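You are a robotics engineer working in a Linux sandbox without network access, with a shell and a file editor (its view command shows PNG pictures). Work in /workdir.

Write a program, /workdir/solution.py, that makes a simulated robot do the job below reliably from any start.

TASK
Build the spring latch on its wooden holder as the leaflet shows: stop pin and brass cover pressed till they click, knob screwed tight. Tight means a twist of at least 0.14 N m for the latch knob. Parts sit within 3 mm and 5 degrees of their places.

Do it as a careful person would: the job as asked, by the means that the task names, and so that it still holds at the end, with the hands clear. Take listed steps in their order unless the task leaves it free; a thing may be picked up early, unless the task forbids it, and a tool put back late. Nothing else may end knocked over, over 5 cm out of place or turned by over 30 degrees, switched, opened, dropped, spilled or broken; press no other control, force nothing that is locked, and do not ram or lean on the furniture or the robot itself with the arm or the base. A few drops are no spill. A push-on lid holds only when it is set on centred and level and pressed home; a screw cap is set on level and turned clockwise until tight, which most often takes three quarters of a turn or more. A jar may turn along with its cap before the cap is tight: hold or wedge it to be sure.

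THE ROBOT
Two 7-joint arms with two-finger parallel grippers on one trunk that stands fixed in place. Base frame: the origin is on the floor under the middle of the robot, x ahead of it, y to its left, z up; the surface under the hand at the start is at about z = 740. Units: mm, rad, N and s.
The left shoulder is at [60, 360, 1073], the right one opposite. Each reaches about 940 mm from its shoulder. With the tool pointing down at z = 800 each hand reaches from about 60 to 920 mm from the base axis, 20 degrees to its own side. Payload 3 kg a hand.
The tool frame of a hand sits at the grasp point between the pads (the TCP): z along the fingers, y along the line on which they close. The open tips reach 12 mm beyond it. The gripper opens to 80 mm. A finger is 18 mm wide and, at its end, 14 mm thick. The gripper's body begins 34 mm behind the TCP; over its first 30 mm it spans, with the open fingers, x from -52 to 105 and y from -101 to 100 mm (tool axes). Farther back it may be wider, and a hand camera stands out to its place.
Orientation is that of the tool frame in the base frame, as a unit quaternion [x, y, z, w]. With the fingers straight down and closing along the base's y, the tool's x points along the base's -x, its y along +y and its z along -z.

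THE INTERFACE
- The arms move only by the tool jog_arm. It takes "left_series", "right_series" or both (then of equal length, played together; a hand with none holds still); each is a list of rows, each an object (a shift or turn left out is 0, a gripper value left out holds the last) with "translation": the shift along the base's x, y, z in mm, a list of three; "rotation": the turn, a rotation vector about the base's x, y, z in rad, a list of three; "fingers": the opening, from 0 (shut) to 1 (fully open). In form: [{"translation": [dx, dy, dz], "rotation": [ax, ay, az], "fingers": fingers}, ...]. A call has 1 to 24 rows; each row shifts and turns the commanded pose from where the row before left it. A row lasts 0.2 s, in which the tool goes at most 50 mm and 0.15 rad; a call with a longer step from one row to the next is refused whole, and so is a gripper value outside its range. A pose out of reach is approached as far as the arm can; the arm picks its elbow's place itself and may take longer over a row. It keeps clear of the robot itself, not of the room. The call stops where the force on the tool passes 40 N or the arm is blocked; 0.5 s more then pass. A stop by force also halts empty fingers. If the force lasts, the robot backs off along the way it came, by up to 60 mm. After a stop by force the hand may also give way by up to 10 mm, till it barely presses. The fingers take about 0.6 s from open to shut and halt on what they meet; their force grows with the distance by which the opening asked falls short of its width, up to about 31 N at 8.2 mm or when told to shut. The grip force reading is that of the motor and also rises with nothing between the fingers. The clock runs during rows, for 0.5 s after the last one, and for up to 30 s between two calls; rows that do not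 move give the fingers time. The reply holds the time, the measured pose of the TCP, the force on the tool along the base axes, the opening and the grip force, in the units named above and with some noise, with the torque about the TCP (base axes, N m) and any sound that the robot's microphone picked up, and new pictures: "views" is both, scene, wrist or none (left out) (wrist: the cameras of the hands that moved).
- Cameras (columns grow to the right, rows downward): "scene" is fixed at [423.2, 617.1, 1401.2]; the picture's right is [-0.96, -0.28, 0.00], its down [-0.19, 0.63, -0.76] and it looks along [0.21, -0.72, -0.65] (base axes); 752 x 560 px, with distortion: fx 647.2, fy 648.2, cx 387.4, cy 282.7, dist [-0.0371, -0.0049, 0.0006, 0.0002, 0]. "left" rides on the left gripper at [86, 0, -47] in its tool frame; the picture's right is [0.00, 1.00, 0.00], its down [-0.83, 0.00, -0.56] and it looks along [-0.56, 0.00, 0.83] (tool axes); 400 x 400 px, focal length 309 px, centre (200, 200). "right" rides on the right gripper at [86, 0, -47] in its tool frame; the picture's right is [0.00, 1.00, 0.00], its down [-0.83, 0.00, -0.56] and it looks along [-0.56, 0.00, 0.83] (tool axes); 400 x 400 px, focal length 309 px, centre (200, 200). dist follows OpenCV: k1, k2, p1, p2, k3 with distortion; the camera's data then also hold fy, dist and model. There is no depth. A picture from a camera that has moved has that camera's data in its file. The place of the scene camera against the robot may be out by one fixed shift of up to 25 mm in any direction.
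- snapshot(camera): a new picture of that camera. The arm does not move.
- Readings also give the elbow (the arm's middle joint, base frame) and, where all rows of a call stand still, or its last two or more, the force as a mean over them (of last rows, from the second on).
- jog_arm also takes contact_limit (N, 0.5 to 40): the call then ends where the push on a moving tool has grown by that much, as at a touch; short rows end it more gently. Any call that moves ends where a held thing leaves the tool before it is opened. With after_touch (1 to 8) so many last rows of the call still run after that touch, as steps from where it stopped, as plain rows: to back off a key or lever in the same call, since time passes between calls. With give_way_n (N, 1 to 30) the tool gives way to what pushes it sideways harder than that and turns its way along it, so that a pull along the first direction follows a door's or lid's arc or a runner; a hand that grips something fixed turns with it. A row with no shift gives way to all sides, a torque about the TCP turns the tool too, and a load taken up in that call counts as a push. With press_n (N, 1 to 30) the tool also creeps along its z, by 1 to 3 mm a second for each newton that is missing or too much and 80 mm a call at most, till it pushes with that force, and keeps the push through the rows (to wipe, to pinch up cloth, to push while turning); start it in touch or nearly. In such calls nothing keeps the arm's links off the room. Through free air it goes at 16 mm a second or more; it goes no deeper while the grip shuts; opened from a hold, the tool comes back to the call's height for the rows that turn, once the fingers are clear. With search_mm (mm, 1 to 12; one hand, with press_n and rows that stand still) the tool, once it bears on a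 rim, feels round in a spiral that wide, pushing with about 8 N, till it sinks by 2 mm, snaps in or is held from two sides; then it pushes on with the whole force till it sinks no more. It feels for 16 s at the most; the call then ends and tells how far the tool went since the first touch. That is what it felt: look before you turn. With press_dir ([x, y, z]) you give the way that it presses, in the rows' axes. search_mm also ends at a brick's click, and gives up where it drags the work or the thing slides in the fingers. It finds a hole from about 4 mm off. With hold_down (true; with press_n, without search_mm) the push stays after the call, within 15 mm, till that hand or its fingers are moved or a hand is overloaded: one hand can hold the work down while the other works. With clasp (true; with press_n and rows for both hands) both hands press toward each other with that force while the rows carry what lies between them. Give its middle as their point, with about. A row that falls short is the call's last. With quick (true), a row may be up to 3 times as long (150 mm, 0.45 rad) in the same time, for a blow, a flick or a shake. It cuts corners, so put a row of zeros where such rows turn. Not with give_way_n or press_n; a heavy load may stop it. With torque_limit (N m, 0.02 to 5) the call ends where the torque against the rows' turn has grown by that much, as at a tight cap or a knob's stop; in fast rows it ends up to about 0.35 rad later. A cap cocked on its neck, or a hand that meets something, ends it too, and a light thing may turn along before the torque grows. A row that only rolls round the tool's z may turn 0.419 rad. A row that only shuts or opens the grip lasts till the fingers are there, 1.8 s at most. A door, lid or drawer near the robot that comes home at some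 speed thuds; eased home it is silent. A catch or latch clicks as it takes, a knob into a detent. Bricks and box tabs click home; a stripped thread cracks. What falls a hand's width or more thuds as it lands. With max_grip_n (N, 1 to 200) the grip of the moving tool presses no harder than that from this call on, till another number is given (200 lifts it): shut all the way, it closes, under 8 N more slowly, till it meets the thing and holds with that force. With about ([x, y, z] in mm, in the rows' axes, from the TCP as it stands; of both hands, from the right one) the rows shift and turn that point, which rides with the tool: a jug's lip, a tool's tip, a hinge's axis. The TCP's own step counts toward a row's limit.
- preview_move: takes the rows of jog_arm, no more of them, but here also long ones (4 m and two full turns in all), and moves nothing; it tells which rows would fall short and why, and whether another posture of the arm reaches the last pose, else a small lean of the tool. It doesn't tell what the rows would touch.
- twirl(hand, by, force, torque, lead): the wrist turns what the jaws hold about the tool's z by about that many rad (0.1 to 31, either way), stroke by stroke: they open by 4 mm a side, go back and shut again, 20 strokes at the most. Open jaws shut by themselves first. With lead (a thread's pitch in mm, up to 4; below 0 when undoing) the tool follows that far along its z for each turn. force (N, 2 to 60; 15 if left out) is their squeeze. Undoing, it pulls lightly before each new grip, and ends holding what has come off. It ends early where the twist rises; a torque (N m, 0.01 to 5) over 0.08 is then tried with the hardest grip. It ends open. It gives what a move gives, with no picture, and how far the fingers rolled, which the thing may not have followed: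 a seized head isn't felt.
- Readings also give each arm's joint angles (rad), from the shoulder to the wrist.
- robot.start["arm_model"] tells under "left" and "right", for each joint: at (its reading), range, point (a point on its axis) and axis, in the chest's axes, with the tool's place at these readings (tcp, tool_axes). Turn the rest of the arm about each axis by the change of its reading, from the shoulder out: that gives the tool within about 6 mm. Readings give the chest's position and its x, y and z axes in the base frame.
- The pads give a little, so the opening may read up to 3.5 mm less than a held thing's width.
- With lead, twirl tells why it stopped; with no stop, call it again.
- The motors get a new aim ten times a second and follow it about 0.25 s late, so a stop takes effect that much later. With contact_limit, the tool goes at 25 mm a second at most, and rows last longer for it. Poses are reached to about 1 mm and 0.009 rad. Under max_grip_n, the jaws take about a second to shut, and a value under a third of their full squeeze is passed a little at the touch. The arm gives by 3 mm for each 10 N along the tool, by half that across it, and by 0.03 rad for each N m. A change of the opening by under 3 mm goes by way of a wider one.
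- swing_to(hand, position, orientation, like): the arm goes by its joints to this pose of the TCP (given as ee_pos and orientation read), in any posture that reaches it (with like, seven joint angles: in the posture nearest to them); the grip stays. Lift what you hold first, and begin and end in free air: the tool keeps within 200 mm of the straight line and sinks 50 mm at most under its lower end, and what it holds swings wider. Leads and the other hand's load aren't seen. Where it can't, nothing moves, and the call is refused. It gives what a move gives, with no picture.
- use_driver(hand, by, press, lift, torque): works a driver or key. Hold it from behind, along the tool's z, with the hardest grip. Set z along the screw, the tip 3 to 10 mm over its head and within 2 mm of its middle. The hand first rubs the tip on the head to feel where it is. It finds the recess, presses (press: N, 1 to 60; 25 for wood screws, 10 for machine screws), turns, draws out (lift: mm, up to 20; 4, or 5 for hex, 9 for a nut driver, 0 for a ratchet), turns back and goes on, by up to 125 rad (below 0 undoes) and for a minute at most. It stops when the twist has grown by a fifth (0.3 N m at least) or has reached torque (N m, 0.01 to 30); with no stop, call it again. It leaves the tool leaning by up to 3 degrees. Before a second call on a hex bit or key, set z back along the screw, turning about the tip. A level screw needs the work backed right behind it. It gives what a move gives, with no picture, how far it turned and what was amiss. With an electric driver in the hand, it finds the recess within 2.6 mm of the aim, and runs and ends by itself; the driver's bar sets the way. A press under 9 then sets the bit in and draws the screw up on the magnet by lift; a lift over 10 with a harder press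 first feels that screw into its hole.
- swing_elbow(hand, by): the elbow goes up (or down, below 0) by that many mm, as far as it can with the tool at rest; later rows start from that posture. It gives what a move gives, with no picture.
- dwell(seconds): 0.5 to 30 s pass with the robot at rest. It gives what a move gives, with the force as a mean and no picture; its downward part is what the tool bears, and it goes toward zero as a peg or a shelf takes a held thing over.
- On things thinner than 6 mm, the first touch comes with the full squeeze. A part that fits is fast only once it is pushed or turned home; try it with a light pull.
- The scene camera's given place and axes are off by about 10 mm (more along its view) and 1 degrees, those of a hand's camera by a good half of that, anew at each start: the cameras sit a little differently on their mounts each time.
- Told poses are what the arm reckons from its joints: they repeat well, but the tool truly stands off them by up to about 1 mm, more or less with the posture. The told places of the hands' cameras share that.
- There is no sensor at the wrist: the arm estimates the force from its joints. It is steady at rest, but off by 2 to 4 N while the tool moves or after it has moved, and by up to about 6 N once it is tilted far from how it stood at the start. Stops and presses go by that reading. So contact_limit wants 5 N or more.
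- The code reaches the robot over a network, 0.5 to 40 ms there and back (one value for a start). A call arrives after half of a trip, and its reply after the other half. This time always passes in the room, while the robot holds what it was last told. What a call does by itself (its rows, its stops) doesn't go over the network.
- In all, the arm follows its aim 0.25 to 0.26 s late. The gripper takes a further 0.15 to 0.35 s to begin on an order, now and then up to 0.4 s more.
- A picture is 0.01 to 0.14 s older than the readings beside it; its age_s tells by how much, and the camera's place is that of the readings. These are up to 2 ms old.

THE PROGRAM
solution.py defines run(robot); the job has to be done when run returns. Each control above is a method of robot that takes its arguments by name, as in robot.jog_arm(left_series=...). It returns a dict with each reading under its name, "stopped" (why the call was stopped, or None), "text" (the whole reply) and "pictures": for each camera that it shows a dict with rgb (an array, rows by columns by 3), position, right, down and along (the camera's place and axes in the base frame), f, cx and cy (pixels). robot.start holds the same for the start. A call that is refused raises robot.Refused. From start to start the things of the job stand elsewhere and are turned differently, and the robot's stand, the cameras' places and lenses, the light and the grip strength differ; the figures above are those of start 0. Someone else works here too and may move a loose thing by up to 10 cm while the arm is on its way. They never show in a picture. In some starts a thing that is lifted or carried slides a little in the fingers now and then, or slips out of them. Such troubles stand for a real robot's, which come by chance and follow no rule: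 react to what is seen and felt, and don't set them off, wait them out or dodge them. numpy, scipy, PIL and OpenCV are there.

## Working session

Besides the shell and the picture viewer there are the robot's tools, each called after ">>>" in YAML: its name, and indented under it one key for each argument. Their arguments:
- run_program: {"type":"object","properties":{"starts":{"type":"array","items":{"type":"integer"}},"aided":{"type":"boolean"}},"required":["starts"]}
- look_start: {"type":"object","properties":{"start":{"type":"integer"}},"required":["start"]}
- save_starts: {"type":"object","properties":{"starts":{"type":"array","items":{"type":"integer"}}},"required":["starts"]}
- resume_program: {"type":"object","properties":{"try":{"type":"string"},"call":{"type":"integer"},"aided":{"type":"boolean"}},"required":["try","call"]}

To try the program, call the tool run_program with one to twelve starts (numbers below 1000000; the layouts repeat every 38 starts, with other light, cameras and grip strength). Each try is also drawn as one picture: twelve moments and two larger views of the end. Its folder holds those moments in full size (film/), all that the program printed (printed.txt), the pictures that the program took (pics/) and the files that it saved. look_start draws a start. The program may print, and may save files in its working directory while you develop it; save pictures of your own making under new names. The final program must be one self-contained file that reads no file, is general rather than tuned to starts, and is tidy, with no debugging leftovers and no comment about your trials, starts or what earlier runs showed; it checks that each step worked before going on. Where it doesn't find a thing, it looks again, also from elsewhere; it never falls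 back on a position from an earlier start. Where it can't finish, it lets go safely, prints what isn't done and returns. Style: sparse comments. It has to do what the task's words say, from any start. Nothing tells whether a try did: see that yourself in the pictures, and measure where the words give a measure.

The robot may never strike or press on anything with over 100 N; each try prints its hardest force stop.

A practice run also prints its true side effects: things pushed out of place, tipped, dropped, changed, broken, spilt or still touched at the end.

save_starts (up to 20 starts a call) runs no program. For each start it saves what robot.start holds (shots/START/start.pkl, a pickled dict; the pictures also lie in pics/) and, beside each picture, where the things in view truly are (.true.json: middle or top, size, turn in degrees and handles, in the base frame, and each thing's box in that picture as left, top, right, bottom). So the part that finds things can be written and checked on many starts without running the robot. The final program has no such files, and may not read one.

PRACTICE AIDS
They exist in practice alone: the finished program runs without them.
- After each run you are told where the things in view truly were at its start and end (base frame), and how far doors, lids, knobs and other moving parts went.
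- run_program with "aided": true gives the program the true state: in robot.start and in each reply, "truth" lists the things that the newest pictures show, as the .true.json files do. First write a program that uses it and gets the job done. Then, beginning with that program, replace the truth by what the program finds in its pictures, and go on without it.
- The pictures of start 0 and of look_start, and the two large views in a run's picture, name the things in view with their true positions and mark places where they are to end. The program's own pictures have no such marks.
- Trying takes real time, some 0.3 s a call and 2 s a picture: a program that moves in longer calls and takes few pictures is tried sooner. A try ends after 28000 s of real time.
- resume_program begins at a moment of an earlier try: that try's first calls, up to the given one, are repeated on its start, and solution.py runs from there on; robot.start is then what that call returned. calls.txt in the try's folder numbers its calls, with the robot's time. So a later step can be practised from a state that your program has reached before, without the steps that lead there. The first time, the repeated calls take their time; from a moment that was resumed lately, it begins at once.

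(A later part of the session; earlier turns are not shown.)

View /workdir/dev/v.png

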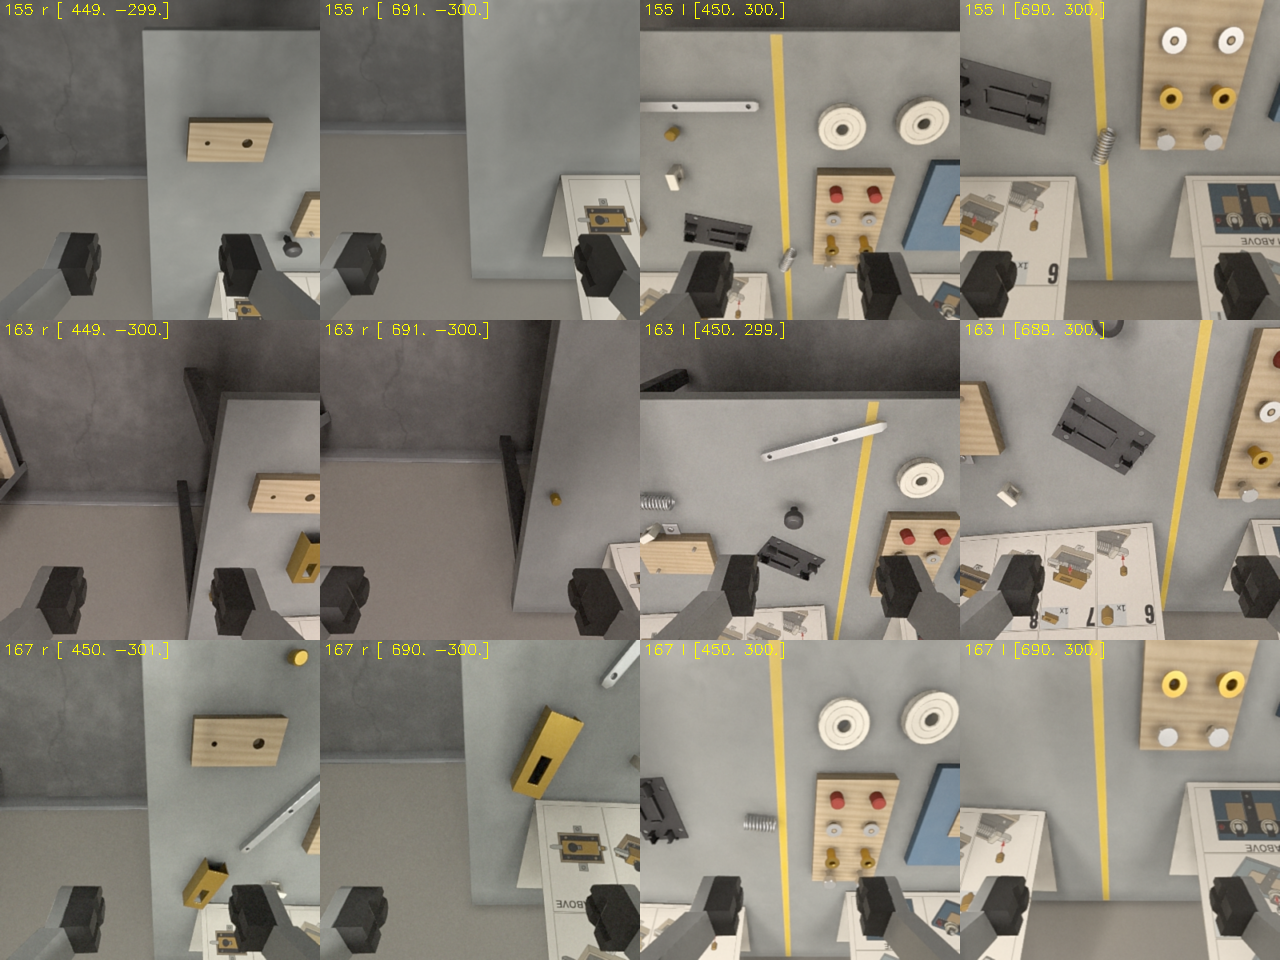

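```bash
cd /workdir && wc -l src/*.py && cat src/d_arm.py src/e_plan.py
```

```text
  177 src/a_geom.py
  162 src/b_parts.py
  465 src/c_vision.py
  190 src/d_arm.py
  184 src/e_plan.py
  175 src/f_job.py
  556 src/g_job.py
 1909 total


# ---------------------------------------------------------------- moving

STILL = {"translation": [0, 0, 0]}


class Setback(Exception):
    """A step went wrong in a way that a new look and another try may mend."""


class Stuck(Exception):
    """The job can't be finished."""


def lean_of(T):
    """The turn (degrees) that takes straight down onto the tool's z."""
    return unit(np.cross((0, 0, -1), T[:3, 2])) * np.degrees(np.arccos(np.clip(-T[2, 2], -1, 1)))


def rows_between(poses):
    return [{"translation": (b[:3, 3] - a[:3, 3]).tolist(), "rotation": np.radians(rotvec(b @ inv(a))).tolist()}
            for a, b in zip(poses, poses[1:])]


def steps(a, b, n):
    shift, rotation = b[:3, 3] - a[:3, 3], rotvec(b @ inv(a))
    return [move(*shift * k / n) @ about(a[:3, 3], turn(*rotation * k / n)) @ a for k in range(n + 1)]


def divide(poses, mm, degrees):
    """The same way in steps that are no longer than this."""
    way = [poses[0]]
    for a, b in zip(poses, poses[1:]):
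        length = max(norm(b[:3, 3] - a[:3, 3]) / mm, norm(rotvec(b @ inv(a))) / degrees)
        way += steps(a, b, max(1, int(np.ceil(length))))[1:]
    return way


class Arm:
    def __init__(self, robot, side, readings):
        self.robot, self.side, self.readings = robot, side, readings
        self.sign = 1 if side == "left" else -1
        self.shoulder = np.add(robot.start["chest position"], robot.start["arm_model"][side]["point"][0])
        self.camera = Camera()
        self.load = self.in_hand = self.as_seen = self.as_gripped = self.grip_width = self.taken_at = None
        self.anchored, self.heard = False, ""

    @property
    def pose(self):
        T = move(*self.readings[self.side + "_ee_pos"])
        T[:3, :3] = Rotation.from_quat(self.readings[self.side + "_orientation"]).as_matrix()
        return T

    @property
    def width(self):
        return self.readings[self.side + "_width"]

    @property
    def force(self):
        return np.array(self.readings[self.side + "_force"])

    @property
    def clicked(self):
        return max(map(self.heard.rfind, ("snap", "click"))) > self.heard.rfind("pop")

    def wrist(self, T):
        """For tool poses: about where the wrist's middle is, and the last joint's angle in degrees."""
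        z = T[..., :3, 2]
        inward = unit((self.shoulder - T[..., :3, 3]) * (1, 1, 0))
        inward = unit(inward - z * (inward * z).sum(-1, keepdims=True))
        across = np.cross(z, inward)
        offset = unit(inward + 0.8 * across * across[..., 2:])
        angle = -self.sign * np.degrees(np.arctan2((np.cross(offset, T[..., :3, 0]) * z).sum(-1), (offset * T[..., :3, 0]).sum(-1)))
        return T[..., :3, 3] - 207 * z + 88 * offset, wrap(angle + 45) - 45

    def strain(self, T):
        """How awkward tool poses are for this arm; infinite where they are out of reach."""
        wrist, angle = self.wrist(T)
        span = norm(wrist - self.shoulder, axis=-1)
        lean = np.degrees(np.arccos(np.clip(-T[..., 2, 2], -1, 1)))
        cost = lean / 15 + abs(angle + 20) / 300 + 1.5 * ramp(span, 680, 714) + span / 1000 + ramp(abs(angle + 45), 135, 160)
        return np.where((span < 714) & (abs(angle + 45) < 160) & (lean < 54), cost, np.inf)

    def heading(self, T, angle):
        """The tool's yaw, with as many full turns as suit that angle of the last joint."""
        yaw = yaw_of(turn(*-lean_of(T)) @ T @ DOWN)
        near = np.degrees(np.arctan2(*(T[:3, 3] - self.shoulder)[1::-1])) + self.sign * angle
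        return near + wrap(yaw - near)

    def sweep(self, a, b):
        """Poses from a to b that turn the wrist the way round that its last joint allows."""
        ends = np.array([np.r_[T[:3, 3], lean_of(T), self.heading(T, self.wrist(T)[1])] for T in (a, b)])
        change = ends[1] - ends[0]
        n = 1 + int(max(norm(change[:3]) / 130, norm(change[3:6]) / 25, abs(change[6]) / 40))
        return [move(*s[:3]) @ turn(*s[3:6]) @ turn(z=s[6]) @ DOWN for s in np.linspace(*ends, n + 1)]

    def reaches(self, poses):
        poses = [self.pose] + list(poses)
        keep = np.unique(np.linspace(0, len(poses) - 1, 25).round().astype(int))
        try:
            reply = self.robot.preview_move(**{self.side + "_series": rows_between([poses[k] for k in keep])})
        except self.robot.Refused:
            return False
        return "fall short" not in reply["text"]

    def note(self, reply):
        self.readings.update(reply)
        self.heard += str(reply.get("heard") or "")
        if self.load and (self.width < self.grip_width - 3 or "left the tool" in str(reply["stopped"])):
            lost, pose = self.load, self.pose @ self.in_hand
            lost.pose, lost.sure = move(z=TABLE - lowest(lost.shape, pose)) @ pose, False
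            self.load = None
            self.jog([STILL])
            self.open(self.grip_width + 6)
            raise Setback(f"the {lost.kind.name} slipped out of the fingers")
        return reply

    def jog(self, rows, **options):
        for k in range(0, len(rows), 24):
            reply = self.note(self.robot.jog_arm(**{self.side + "_series": rows[k:k + 24]}, **options))
            if reply["stopped"]:
                break
        return reply

    def follow(self, poses, speed=45):
        """Goes through free air, speed mm a row at most."""
        if self.load:
            speed = min(speed, 15 if self.load.kind.axis else 30)
        way = divide([self.pose, *poses], speed, 8)
        for _ in range(2):
            stop = self.jog(rows_between(way))["stopped"]
            if stop and "left the tool" not in stop:
                raise Setback(f"the {self.side} arm was stopped on its way")
            apart = [norm(T[:3, 3] - self.pose[:3, 3]) for T in way]
            if apart[-1] < 4:
                break
            way = divide([self.pose, *way[np.argmin(apart):]], speed, 8)

    def unwind(self):
        """The upper arm creeps round as the hand moves about, which shortens the reach; this sets it back."""
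        position, orientation = (self.readings[self.side + name] for name in ("_ee_pos", "_orientation"))
        with suppress(self.robot.Refused):
            self.note(self.robot.swing_to(hand=self.side, position=position, orientation=orientation,
                                          like=self.robot.start[self.side + "_joint angles"]))

    def settle(self, target, within=0.25):
        for _ in range(5):
            if norm(self.pose[:2, 3] - target[:2, 3]) < within and norm(rotvec(target @ inv(self.pose))) < 0.5:
                break
            self.follow([target])

    def feel(self, target, speed=3, limit=7):
        """Goes slowly to the target; tells whether it met something on the way."""
        return bool(self.jog(rows_between(divide([self.pose, target], speed, 2)), contact_limit=limit)["stopped"])

    def press(self, force, rows=4, **options):
        return self.jog([STILL] * rows, press_n=force, press_dir=[0, 0, -1], **options)

    def press_on(self, force):
        """Presses till it clicks or sinks no more."""
        height = np.inf
        while not self.clicked and self.pose[2, 3] < height - 0.6:
            height = self.pose[2, 3]
            self.press(force, 5)

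    def roll(self, degrees, **options):
        n = int(abs(degrees) / 8) + 1
        self.jog([{"rotation": [0, 0, np.radians(degrees) / n]}] * n + [STILL] * 2, **options)

    def rise(self, height, speed=20):
        self.follow([move(z=height) @ self.pose], speed)

    def open(self, width):
        self.load, self.anchored = None, False
        self.jog([{"fingers": min(width / 80, 1)}])

    def shut(self, force=60):
        self.jog([{"fingers": 0}], max_grip_n=force)
        self.jog([STILL])

    def view(self, picture):
        tool = np.eye(4)
        tool[:3, :3] = Rotation.from_matrix(np.array([picture[k] for k in ("right", "down", "along")]).T).as_matrix()
        tool = tool @ inv(MOUNT)
        tool[:3, 3] = self.pose[:3, 3]
        return View(self.camera, picture, tool, self.width)

    def look(self):
        return self.view(self.jog([STILL], views="wrist")["pictures"][self.side])


# ---------------------------------------------------------------- planning

Plan = namedtuple("Plan", "cost arm take opening skew leave grip width")


class Thing:
    def __init__(self, kind, pose=None):
        self.kind, self.shape, self.pose = kind, kind.shape, pose
        self.sure, self.known, self.placed, self.missed_at = pose is not None, False, False, np.zeros(3)

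    @property
    def centre(self):
        return apply(self.pose, self.shape.centre)


def gap(a, pose_a, b, pose_b, enough=15.0):
    """About how far apart two shapes are, up to enough."""
    least = enough
    if norm(apply(pose_a, a.centre) - apply(pose_b, b.centre)) < a.radius + b.radius + enough:
        for one, other, T in ((a, b, inv(pose_b) @ pose_a), (b, a, inv(pose_a) @ pose_b)):
            P = apply(T, one.probes)
            P = P[((P > other.corners.min(0) - enough) & (P < other.corners.max(0) + enough)).all(1)]
            least = min(least, other.distance(P).min()) if len(P) else least
    return least


class Table:
    """What is known of the things on the table, and the ways among them."""

    def __init__(self):
        self.things, self.walls, self.bounds = [], [], None

    def loose(self, *apart):
        return [t for t in self.things if t not in apart and t.pose is not None and not t.placed and t.kind is not BOARD]

    def floor(self, P):
        """The height of what a thing at each of these points would lie on."""
        z = np.full(len(P), TABLE)
        for thing in self.things:
            if thing.sure and (thing.kind is BOARD or thing.placed and thing.kind in (HOLDER, PLATE)):
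                x, y, top = thing.shape.solids[0].max((0, 1))
                local = apply(inv(thing.pose), P)[:, :2]
                z[(abs(local) < (x, y)).all(1)] = thing.pose[2, 3] + top
                if thing.kind is BOARD:
                    z[norm(local - SOCKET[:2, 3], axis=1) < 3] = thing.pose[2, 3] + SOCKET[2, 3]
        return z

    def without(self, things):
        table = copy.copy(self)
        table.things = [t for t in self.things if t not in things]
        return table

    def obstacles(self, *apart):
        return [(t.shape, t.pose) for t in self.things if t not in apart and t.pose is not None] + self.walls

    def room(self, arm, tool, width, thing=None, keep_out=()):
        """How much the hand and wrist have to spare at this pose."""
        wrist = arm.wrist(tool)[0]
        least = wrist[2] - TABLE - 70
        for shape, pose in self.obstacles(thing) + list(keep_out):
            if least > -1:
                least = min(least, gap(hand(width), tool, shape, pose), shape.distance(apply(inv(pose), [wrist]))[0] - 65)
        return least

    def raised(self, tool, load=None, in_hand=None):
        """The pose straight above from which the hand and its load pass over everything."""
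        low = min(lowest(hand(80), tool), lowest(load.shape, tool @ in_hand) if load else np.inf)
        top = max([TABLE + 44] + [apply(t.pose, t.shape.corners)[:, 2].max() for t in self.things
                                  if t is not load and t.pose is not None])
        return move(z=max(0, top + 10 - low)) @ tool

    def route(self, arm, start, end, load=None, in_hand=None):
        """Poses up from start, over the things and down to end; None if the leaflet is in every way."""
        a, b = self.raised(start, load, in_hand), self.raised(end, load, in_hand)
        for pull in (0, 60, 140):
            c, d = (move(*unit((arm.shoulder - T[:3, 3]) * (1, 1, 0)) * pull) @ T for T in (a, b))
            poses = [self.raised(T, load, in_hand) for T in [a] * bool(pull) + arm.sweep(c, d) + [b] * bool(pull)]
            between = divide(poses, 40, 12)[1:-1]
            if all(gap(shape, T @ offset, *wall) > 4 for T in between for wall in self.walls
                   for shape, offset in [(hand(50), np.eye(4))] + ([(load.shape, in_hand)] if load else [])):
                return poses + [end]
        return None

    def spots(self, thing, rests, keep_out):
        """Free poses for the thing on the table, those with room round them and near the middle first."""
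        obstacles = self.obstacles(thing) + keep_out
        low, high = self.bounds
        P = np.array([(x, y, TABLE + 3) for x in np.arange(low[0], high[0], 10) for y in np.arange(low[1], high[1], 10)])
        room = np.min([shape.distance(apply(inv(pose), P)) for shape, pose in obstacles]
                      + [(P[:, :2] - low).min(1), (high - P[:, :2]).min(1)], 0)
        cost = norm(P[:, :2] - MIDDLE, axis=1) / 200 + norm(P - thing.centre, axis=1) / 600 - np.minimum(room - thing.shape.radius, 45) / 20
        places = []
        for _ in range(6):
            places.append(P[cost.argmin(), :2])
            cost[norm(P[:, :2] - places[-1], axis=1) < 70] = np.inf
        for rest, place in itertools.product(rests, places):
            for yaw in thing.kind.yaws(rest, 30):
                pose = move(*place, TABLE) @ turn(z=yaw) @ rest
                corners = apply(pose, thing.shape.corners)[:, :2]
                if (corners > low).all() and (corners < high).all() and all(gap(thing.shape, pose, *o) > 10 for o in obstacles):
                    yield pose


class Holds:
    """The grips with which the arms can hold a thing at one pose and along a way of offsets from it.

    The hand leans by so many degrees at most; with 0 it is also centred. The shut fingers keep margin mm from
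    all else. With skew, they come askew.
    """

    def __init__(self, table, arms, thing, pose, way=(), lean=90, only=None, keep_out=(), margin=-1, skew=False):
        self.table, self.arms, self.thing, self.pose, self.keep_out = table, arms, thing, pose, keep_out
        self.grips, self.way, self.margin, self.known = thing.kind.grips + thing.kind.pinches * skew, (np.eye(4), *way), margin, {}
        self.skew, self.skews = skew, np.array(SKEWS if skew else SKEWS[:1])
        grips = np.array([grip for _, grip, _ in self.grips])
        tools = pose @ np.array(thing.kind.twins) @ grips[:, None]
        bad = (abs(tools[..., 2, 1]) > (0.5 if thing.kind.askew(pose) else 0.1)) | (-tools[..., 2, 2] < np.cos(np.radians(lean + 3)))
        bad |= (not lean) & (abs(grips[:, None, 0, 3]) > 0.01)
        bad = np.repeat(bad, len(self.skews), 1)
        self.tools = (tools[:, :, None] @ self.skews).reshape(len(grips), -1, 4, 4)
        bad |= np.array([lowest(hand(width + 8), tools) for (_, _, width), tools in zip(self.grips, self.tools)]) < TABLE + 0.6
        self.cost = np.full((len(arms), *bad.shape), np.inf)
        if self.open_way(skew):
            extra = np.resize([norm(rotvec(T) * (2, 1, 1)) / 10 for T in self.skews], bad.shape)
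            for arm, cost in zip(arms, self.cost):
                if only in (None, arm):
                    cost[~bad] = np.max([arm.strain(offset @ self.tools[~bad]) for offset in self.way], 0) + extra[~bad]

    def open_way(self, skew):
        """Whether nothing is in the way of the thing itself."""
        thing, pose = self.thing, self.pose
        if pose is not thing.pose:
            return all(gap(thing.shape, offset @ pose, t.shape, t.pose) > 3 for offset in self.way for t in self.table.loose(thing))
        return skew or thing.placed or all(gap(thing.shape, move(z=z) @ pose, *other) > -2.5
                                           for z in (12, 20, 28) for other in self.table.obstacles(thing))

    def room(self, arm, tool, width):
        return min(self.table.room(arm, offset @ tool, width, self.thing, self.keep_out) for offset in self.way)

    def openings(self, tool, width):
        if not self.skew:
            return width + 12, width + 6
        return [opening for opening in np.arange(width + 12, 80, 6) if lowest(hand(opening), tool) > TABLE + 0.6
                and gap(hand(opening), tool, self.thing.shape, self.pose) > 2][:1]

    def stands(self, a, g):
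        """(cost, tool, opening, skew) for that arm and grip, the best first."""
        if (a, g) not in self.known:
            arm, cost, width, found = self.arms[a], self.cost[a, g], self.grips[g][2], []
            for k in np.argsort(cost)[:np.isfinite(cost).sum()]:
                if len(found) > 2 and cost[k] > found[0][0] + 0.5:
                    break
                tool = self.tools[g, k]
                shut = self.room(arm, tool, width)
                for narrow, opening in enumerate(self.openings(tool, width) if shut > self.margin else ()):
                    room = self.room(arm, tool, opening)
                    if room > (0.4 if narrow or self.skew else 2.5):
                        found.append((cost[k] + 0.5 * narrow + ramp(room, 4, 0) + ramp(shut, 4, -1), tool, opening,
                                      self.skews[k % len(self.skews)]))
                        break
                found.sort(key=lambda f: f[0])
            self.known[a, g] = found[:3]
        return self.known[a, g]

    def plans(self, goal, slack=0.7):
        """Ways to take the thing here and leave it at the goal's pose, the best first."""
        bound = self.cost.min(2) + goal.cost.min(2) + [cost for cost, _, _ in self.grips]
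        found = []
        for k in np.argsort(bound, axis=None)[:np.isfinite(bound).sum()]:
            a, g = np.unravel_index(k, bound.shape)
            if found and bound[a, g] > found[0].cost + slack:
                break
            cost, grip, width = self.grips[g]
            if self.stands(a, g):
                found += [Plan(cost + here[0] + there[0], self.arms[a], *here[1:], there[1], grip, width)
                          for here, there in itertools.product(self.stands(a, g), goal.stands(a, g))]
                found.sort(key=lambda plan: plan.cost)
        return found

    @property
    def possible(self):
        return any(self.stands(a, g) for a, g in np.argwhere(np.isfinite(self.cost.min(2))))
```

```bash
cd /workdir && cat src/f_job.py
```

```text
# ---------------------------------------------------------------- knowing the table

SURVEY = ((450, 300, -100, 50), (450, 100, -300, 50), (690, 100, -300, 80), (690, 300, -100, 80))
KIT = (BOARD, PLATE, COVER, BAR, KNOB, GUIDE, GUIDE, PIN, SPRING)


class Bench:
    """The two arms and what they have seen."""

    def __init__(self, robot):
        self.robot, self.readings = robot, dict(robot.start)
        self.arms = [Arm(robot, side, self.readings) for side in ("left", "right")]
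        self.table = Table()
        self.holder, self.kit = Thing(HOLDER), [Thing(kind) for kind in KIT]
        self.table.things = [self.holder] + self.kit
        self.tape = self.leaflet = None

    def others(self, thing):
        return [(t.kind.screen, t.pose) for t in self.table.things if t is not thing and t.sure]

    def make_way(self, arm):
        other = self.arms[arm is self.arms[0]]
        if not other.anchored:
            self.park(other)

    def go(self, arm, pose):
        self.make_way(arm)
        self.travel(arm, pose)

    def travel(self, arm, pose):
        route = self.table.route(arm, arm.pose, pose, arm.load, arm.in_hand)
        if not route:
            raise Setback("the leaflet is in the way")
        arm.follow(route)

    def park(self, arm):
        home = move(430, 360 * arm.sign, 1000) @ DOWN
        if norm(arm.pose[:3, 3] - home[:3, 3]) > 10:
            self.travel(arm, home)

    def survey(self, shift=(0, 0, 0)):
        views = []
        for x, *ys, width in SURVEY:
            goals = [move(*shift) @ move(x, y, 975) @ DOWN for y in ys]
            n = max(len(divide([arm.pose, goal], 45, 8)) for arm, goal in zip(self.arms, goals))
            series = {arm.side + "_series": [dict(row, fingers=width / 80) for row in rows_between(steps(arm.pose, goal, n))]
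                      + [STILL] * 2 for arm, goal in zip(self.arms, goals)}
            reply = self.robot.jog_arm(**series, views="wrist")
            self.readings.update(reply)
            views += [arm.view(reply["pictures"][arm.side]) for arm in self.arms]
        return views

    def get_bearings(self):
        """Finds how the cameras sit, the holder, the bounds of the work place and the parts."""
        views = []
        for shift in ((0, 0, 0), (-30, 40, -20), (-20, -50, 10)):
            views += self.survey(shift)
            own = [[v for v in views if v.camera is arm.camera] for arm in self.arms]
            quality = [find_mount(arm.camera, seen) for arm, seen in zip(self.arms, own)]
            for arm, seen in zip(self.arms, own):
                find_grey(arm.camera, seen)
            self.tape = find_tape(views)
            found = self.tape and look_for(
                HOLDER, views, lambda P: np.where((P[:, 0] > 400) & (P[:, 1] < self.tape - 50), TABLE, np.nan))
            if min(quality) > 0.35 and found and found[0][0] > 0.55:
                break
        else:
            raise Stuck("the holder wasn't found")
        pose = found[0][1]
        self.holder.pose, self.holder.sure, self.holder.placed = pose if yaw_of(pose) < 0 else pose @ FLIP, True, True
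        self.leaflet = find_leaflet(views, self.tape) @ move(y=-5)
        self.table.walls = [(LEAFLET.shape, self.leaflet), (NEIGHBOUR, move(self.holder.pose[0, 3], self.tape, TABLE))]
        for arm, seen in zip(self.arms, own):
            self.tune(arm, seen)
        self.take_stock(views)
        P = np.vstack([apply(t.pose, t.shape.corners)[:, :2] for t in self.table.things if t.sure])
        self.table.bounds = P.min(0), np.array([P[:, 0].max(), self.tape - 25])

    def tune(self, arm, views):
        """Refines a camera's mount by close looks at the holder."""
        def refine():
            sights = [v for v in views if v.shows(apply(self.holder.pose, HOLDER.shape.corners)).mean() > 0.5]
            self.holder.pose = calibrate(arm.camera, views, sights, self.holder.pose)

        refine()
        for k in range(3):
            views.append(self.look_at(self.holder.centre, 85, [arm], views[len(views) - k:]))
        refine()

    def look_at(self, point, height, arms=None, unlike=()):
        """A view of the point from whichever side a hand gets to best, other than those of the given views."""
        spot = move(*point[:2], max(TABLE, point[2] - 14))
        options = [(arm.strain(tool) + abs(back) / 15 + norm(tool[:3, 3] - arm.pose[:3, 3]) / 600, arm, tool)
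                   for arm, yaw in itertools.product(arms or self.arms, range(0, 360, 20))
                   for back, lean in ((0, 0), (30, 0), (60, 0), (100, 0), (0, 15), (0, 30), (0, 42), (-30, 42))
                   for tool in [spot @ turn(z=yaw) @ turn(y=lean) @ move(54 - 0.68 * height - back, 0, height) @ DOWN]]
        for cost, arm, tool in sorted(options, key=lambda o: o[0] + sum(max(0, o[2][:3, 0] @ v.tool[:3, 0] - 0.4) * 6 for v in unlike)):
            if np.isfinite(cost) and self.table.room(arm, tool, 80) > 8 and self.table.route(arm, arm.pose, tool):
                self.go(arm, tool)
                if arm.width < 75:
                    arm.open(80)
                return arm.look()
        raise Setback("no hand gets near enough to look")

    def ground(self, P):
        """The floor's height at points within the work place, NaN at others."""
        x, y, _ = apply(inv(self.leaflet), P).T
        inside = (P[:, 0] > 330) & (P[:, 0] < 980) & (P[:, 1] < self.tape + 30) & ((y < 15) | (abs(x) > 210))
        return np.where(inside, self.table.floor(P), np.nan)

    def take_stock(self, views):
        """Looks in the views for the things whose places aren't known."""
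        for kind in dict.fromkeys(t.kind for t in self.kit if not t.sure):
            for sure, pose in look_for(kind, views, self.ground, 3):
                wanted = [t for t in self.kit if t.kind is kind and not t.sure]
                on_tape = kind.material != "dark" and abs(apply(pose, kind.shape.centre)[1] - self.tape) < 15
                if wanted and sure > (0.7 if on_tape else 0.55) and self.ground(pose[None, :3, 3])[0] > 0 and all(
                        gap(kind.shape, pose, *other) > -2 for other in self.others(None)):
                    wanted[0].pose, wanted[0].sure, wanted[0].known = pose, True, False

    def doubt(self, views, *apart):
        """Marks the loose things that the views don't show where they were."""
        for thing in self.table.loose(*apart, *(arm.load for arm in self.arms)):
            others = self.others(thing)
            rates = [certainty(thing.kind, fit(thing.shape, thing.pose, [v], (2, 2, 0.5, 0.3, 0.3, 2), (4, 3, 2), others), [v], others)
                     for v in views if thing.sure and v.shows(apply(thing.pose, thing.shape.corners)).all()]
            if rates and max(rates) < 0.36:
                thing.sure = False

    def inspect(self, thing, guess):
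        """Makes out from two or three sides how the thing lies near the guess."""
        views, others, thing.sure, thing.known = [], self.others(thing), False, False
        solid = [(t.shape, t.pose) for t in self.table.things if t is not thing and t.sure and t.kind is not BOARD]
        for count in (2, 3):
            while len(views) < count:
                views.append(self.look_at(apply(guess, thing.shape.centre), 75 if thing.shape.radius < 30 else 110, unlike=views))
            for sure, pose in resolve(thing.kind, guess, self.table.floor, views, others):
                apart = min(gap(thing.shape, pose, *other) for other in solid)
                if apart > -3 and min(apart, clearance(thing.shape, pose, self.table.floor)) < 3:
                    break
            else:
                return
            if sure < 0.42:
                return
            if sure > (0.7 if count == 2 else 0.55) and (count == 3 or apart > 5):
                thing.pose, thing.sure, thing.known = pose, True, True
                return
            guess = pose

    def search(self, thing):
        """Looks for a thing round where it was last, then over the whole table; tells whether it is found."""
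        kind, tried = thing.kind, []
        for shift in (None, None, (0, 0, 0), (-30, 60, -60), (-40, -60, -60)):
            last = [] if thing.pose is None else [thing.pose]
            if shift:
                for arm in self.arms:
                    self.park(arm)
                views = self.survey(shift)
            else:
                views = [self.look_at(thing.centre, 200, unlike=views if tried else ()) for _ in last]
            self.doubt(views)
            self.take_stock(views)
            leads = [thing.pose] if thing.sure else [pose for _, pose in look_for(kind, views, self.ground, 4, 0.2)]
            alike = [t for t in self.kit if t is not thing and t.sure and t.kind.material == kind.material and t.kind is not PLATE]
            for lead in [pose for pose in leads if all(gap(kind.shape, pose, t.shape, t.pose) > -2 for t in alike)][:2] + last:
                centre = apply(lead, kind.shape.centre)
                if thing.sure or all(norm(centre - spot) > 15 for spot in tried):
                    tried.append(centre)
                    with suppress(Setback):
                        self.inspect(thing, lead)
                    if thing.sure:
                        return True
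        return False
```

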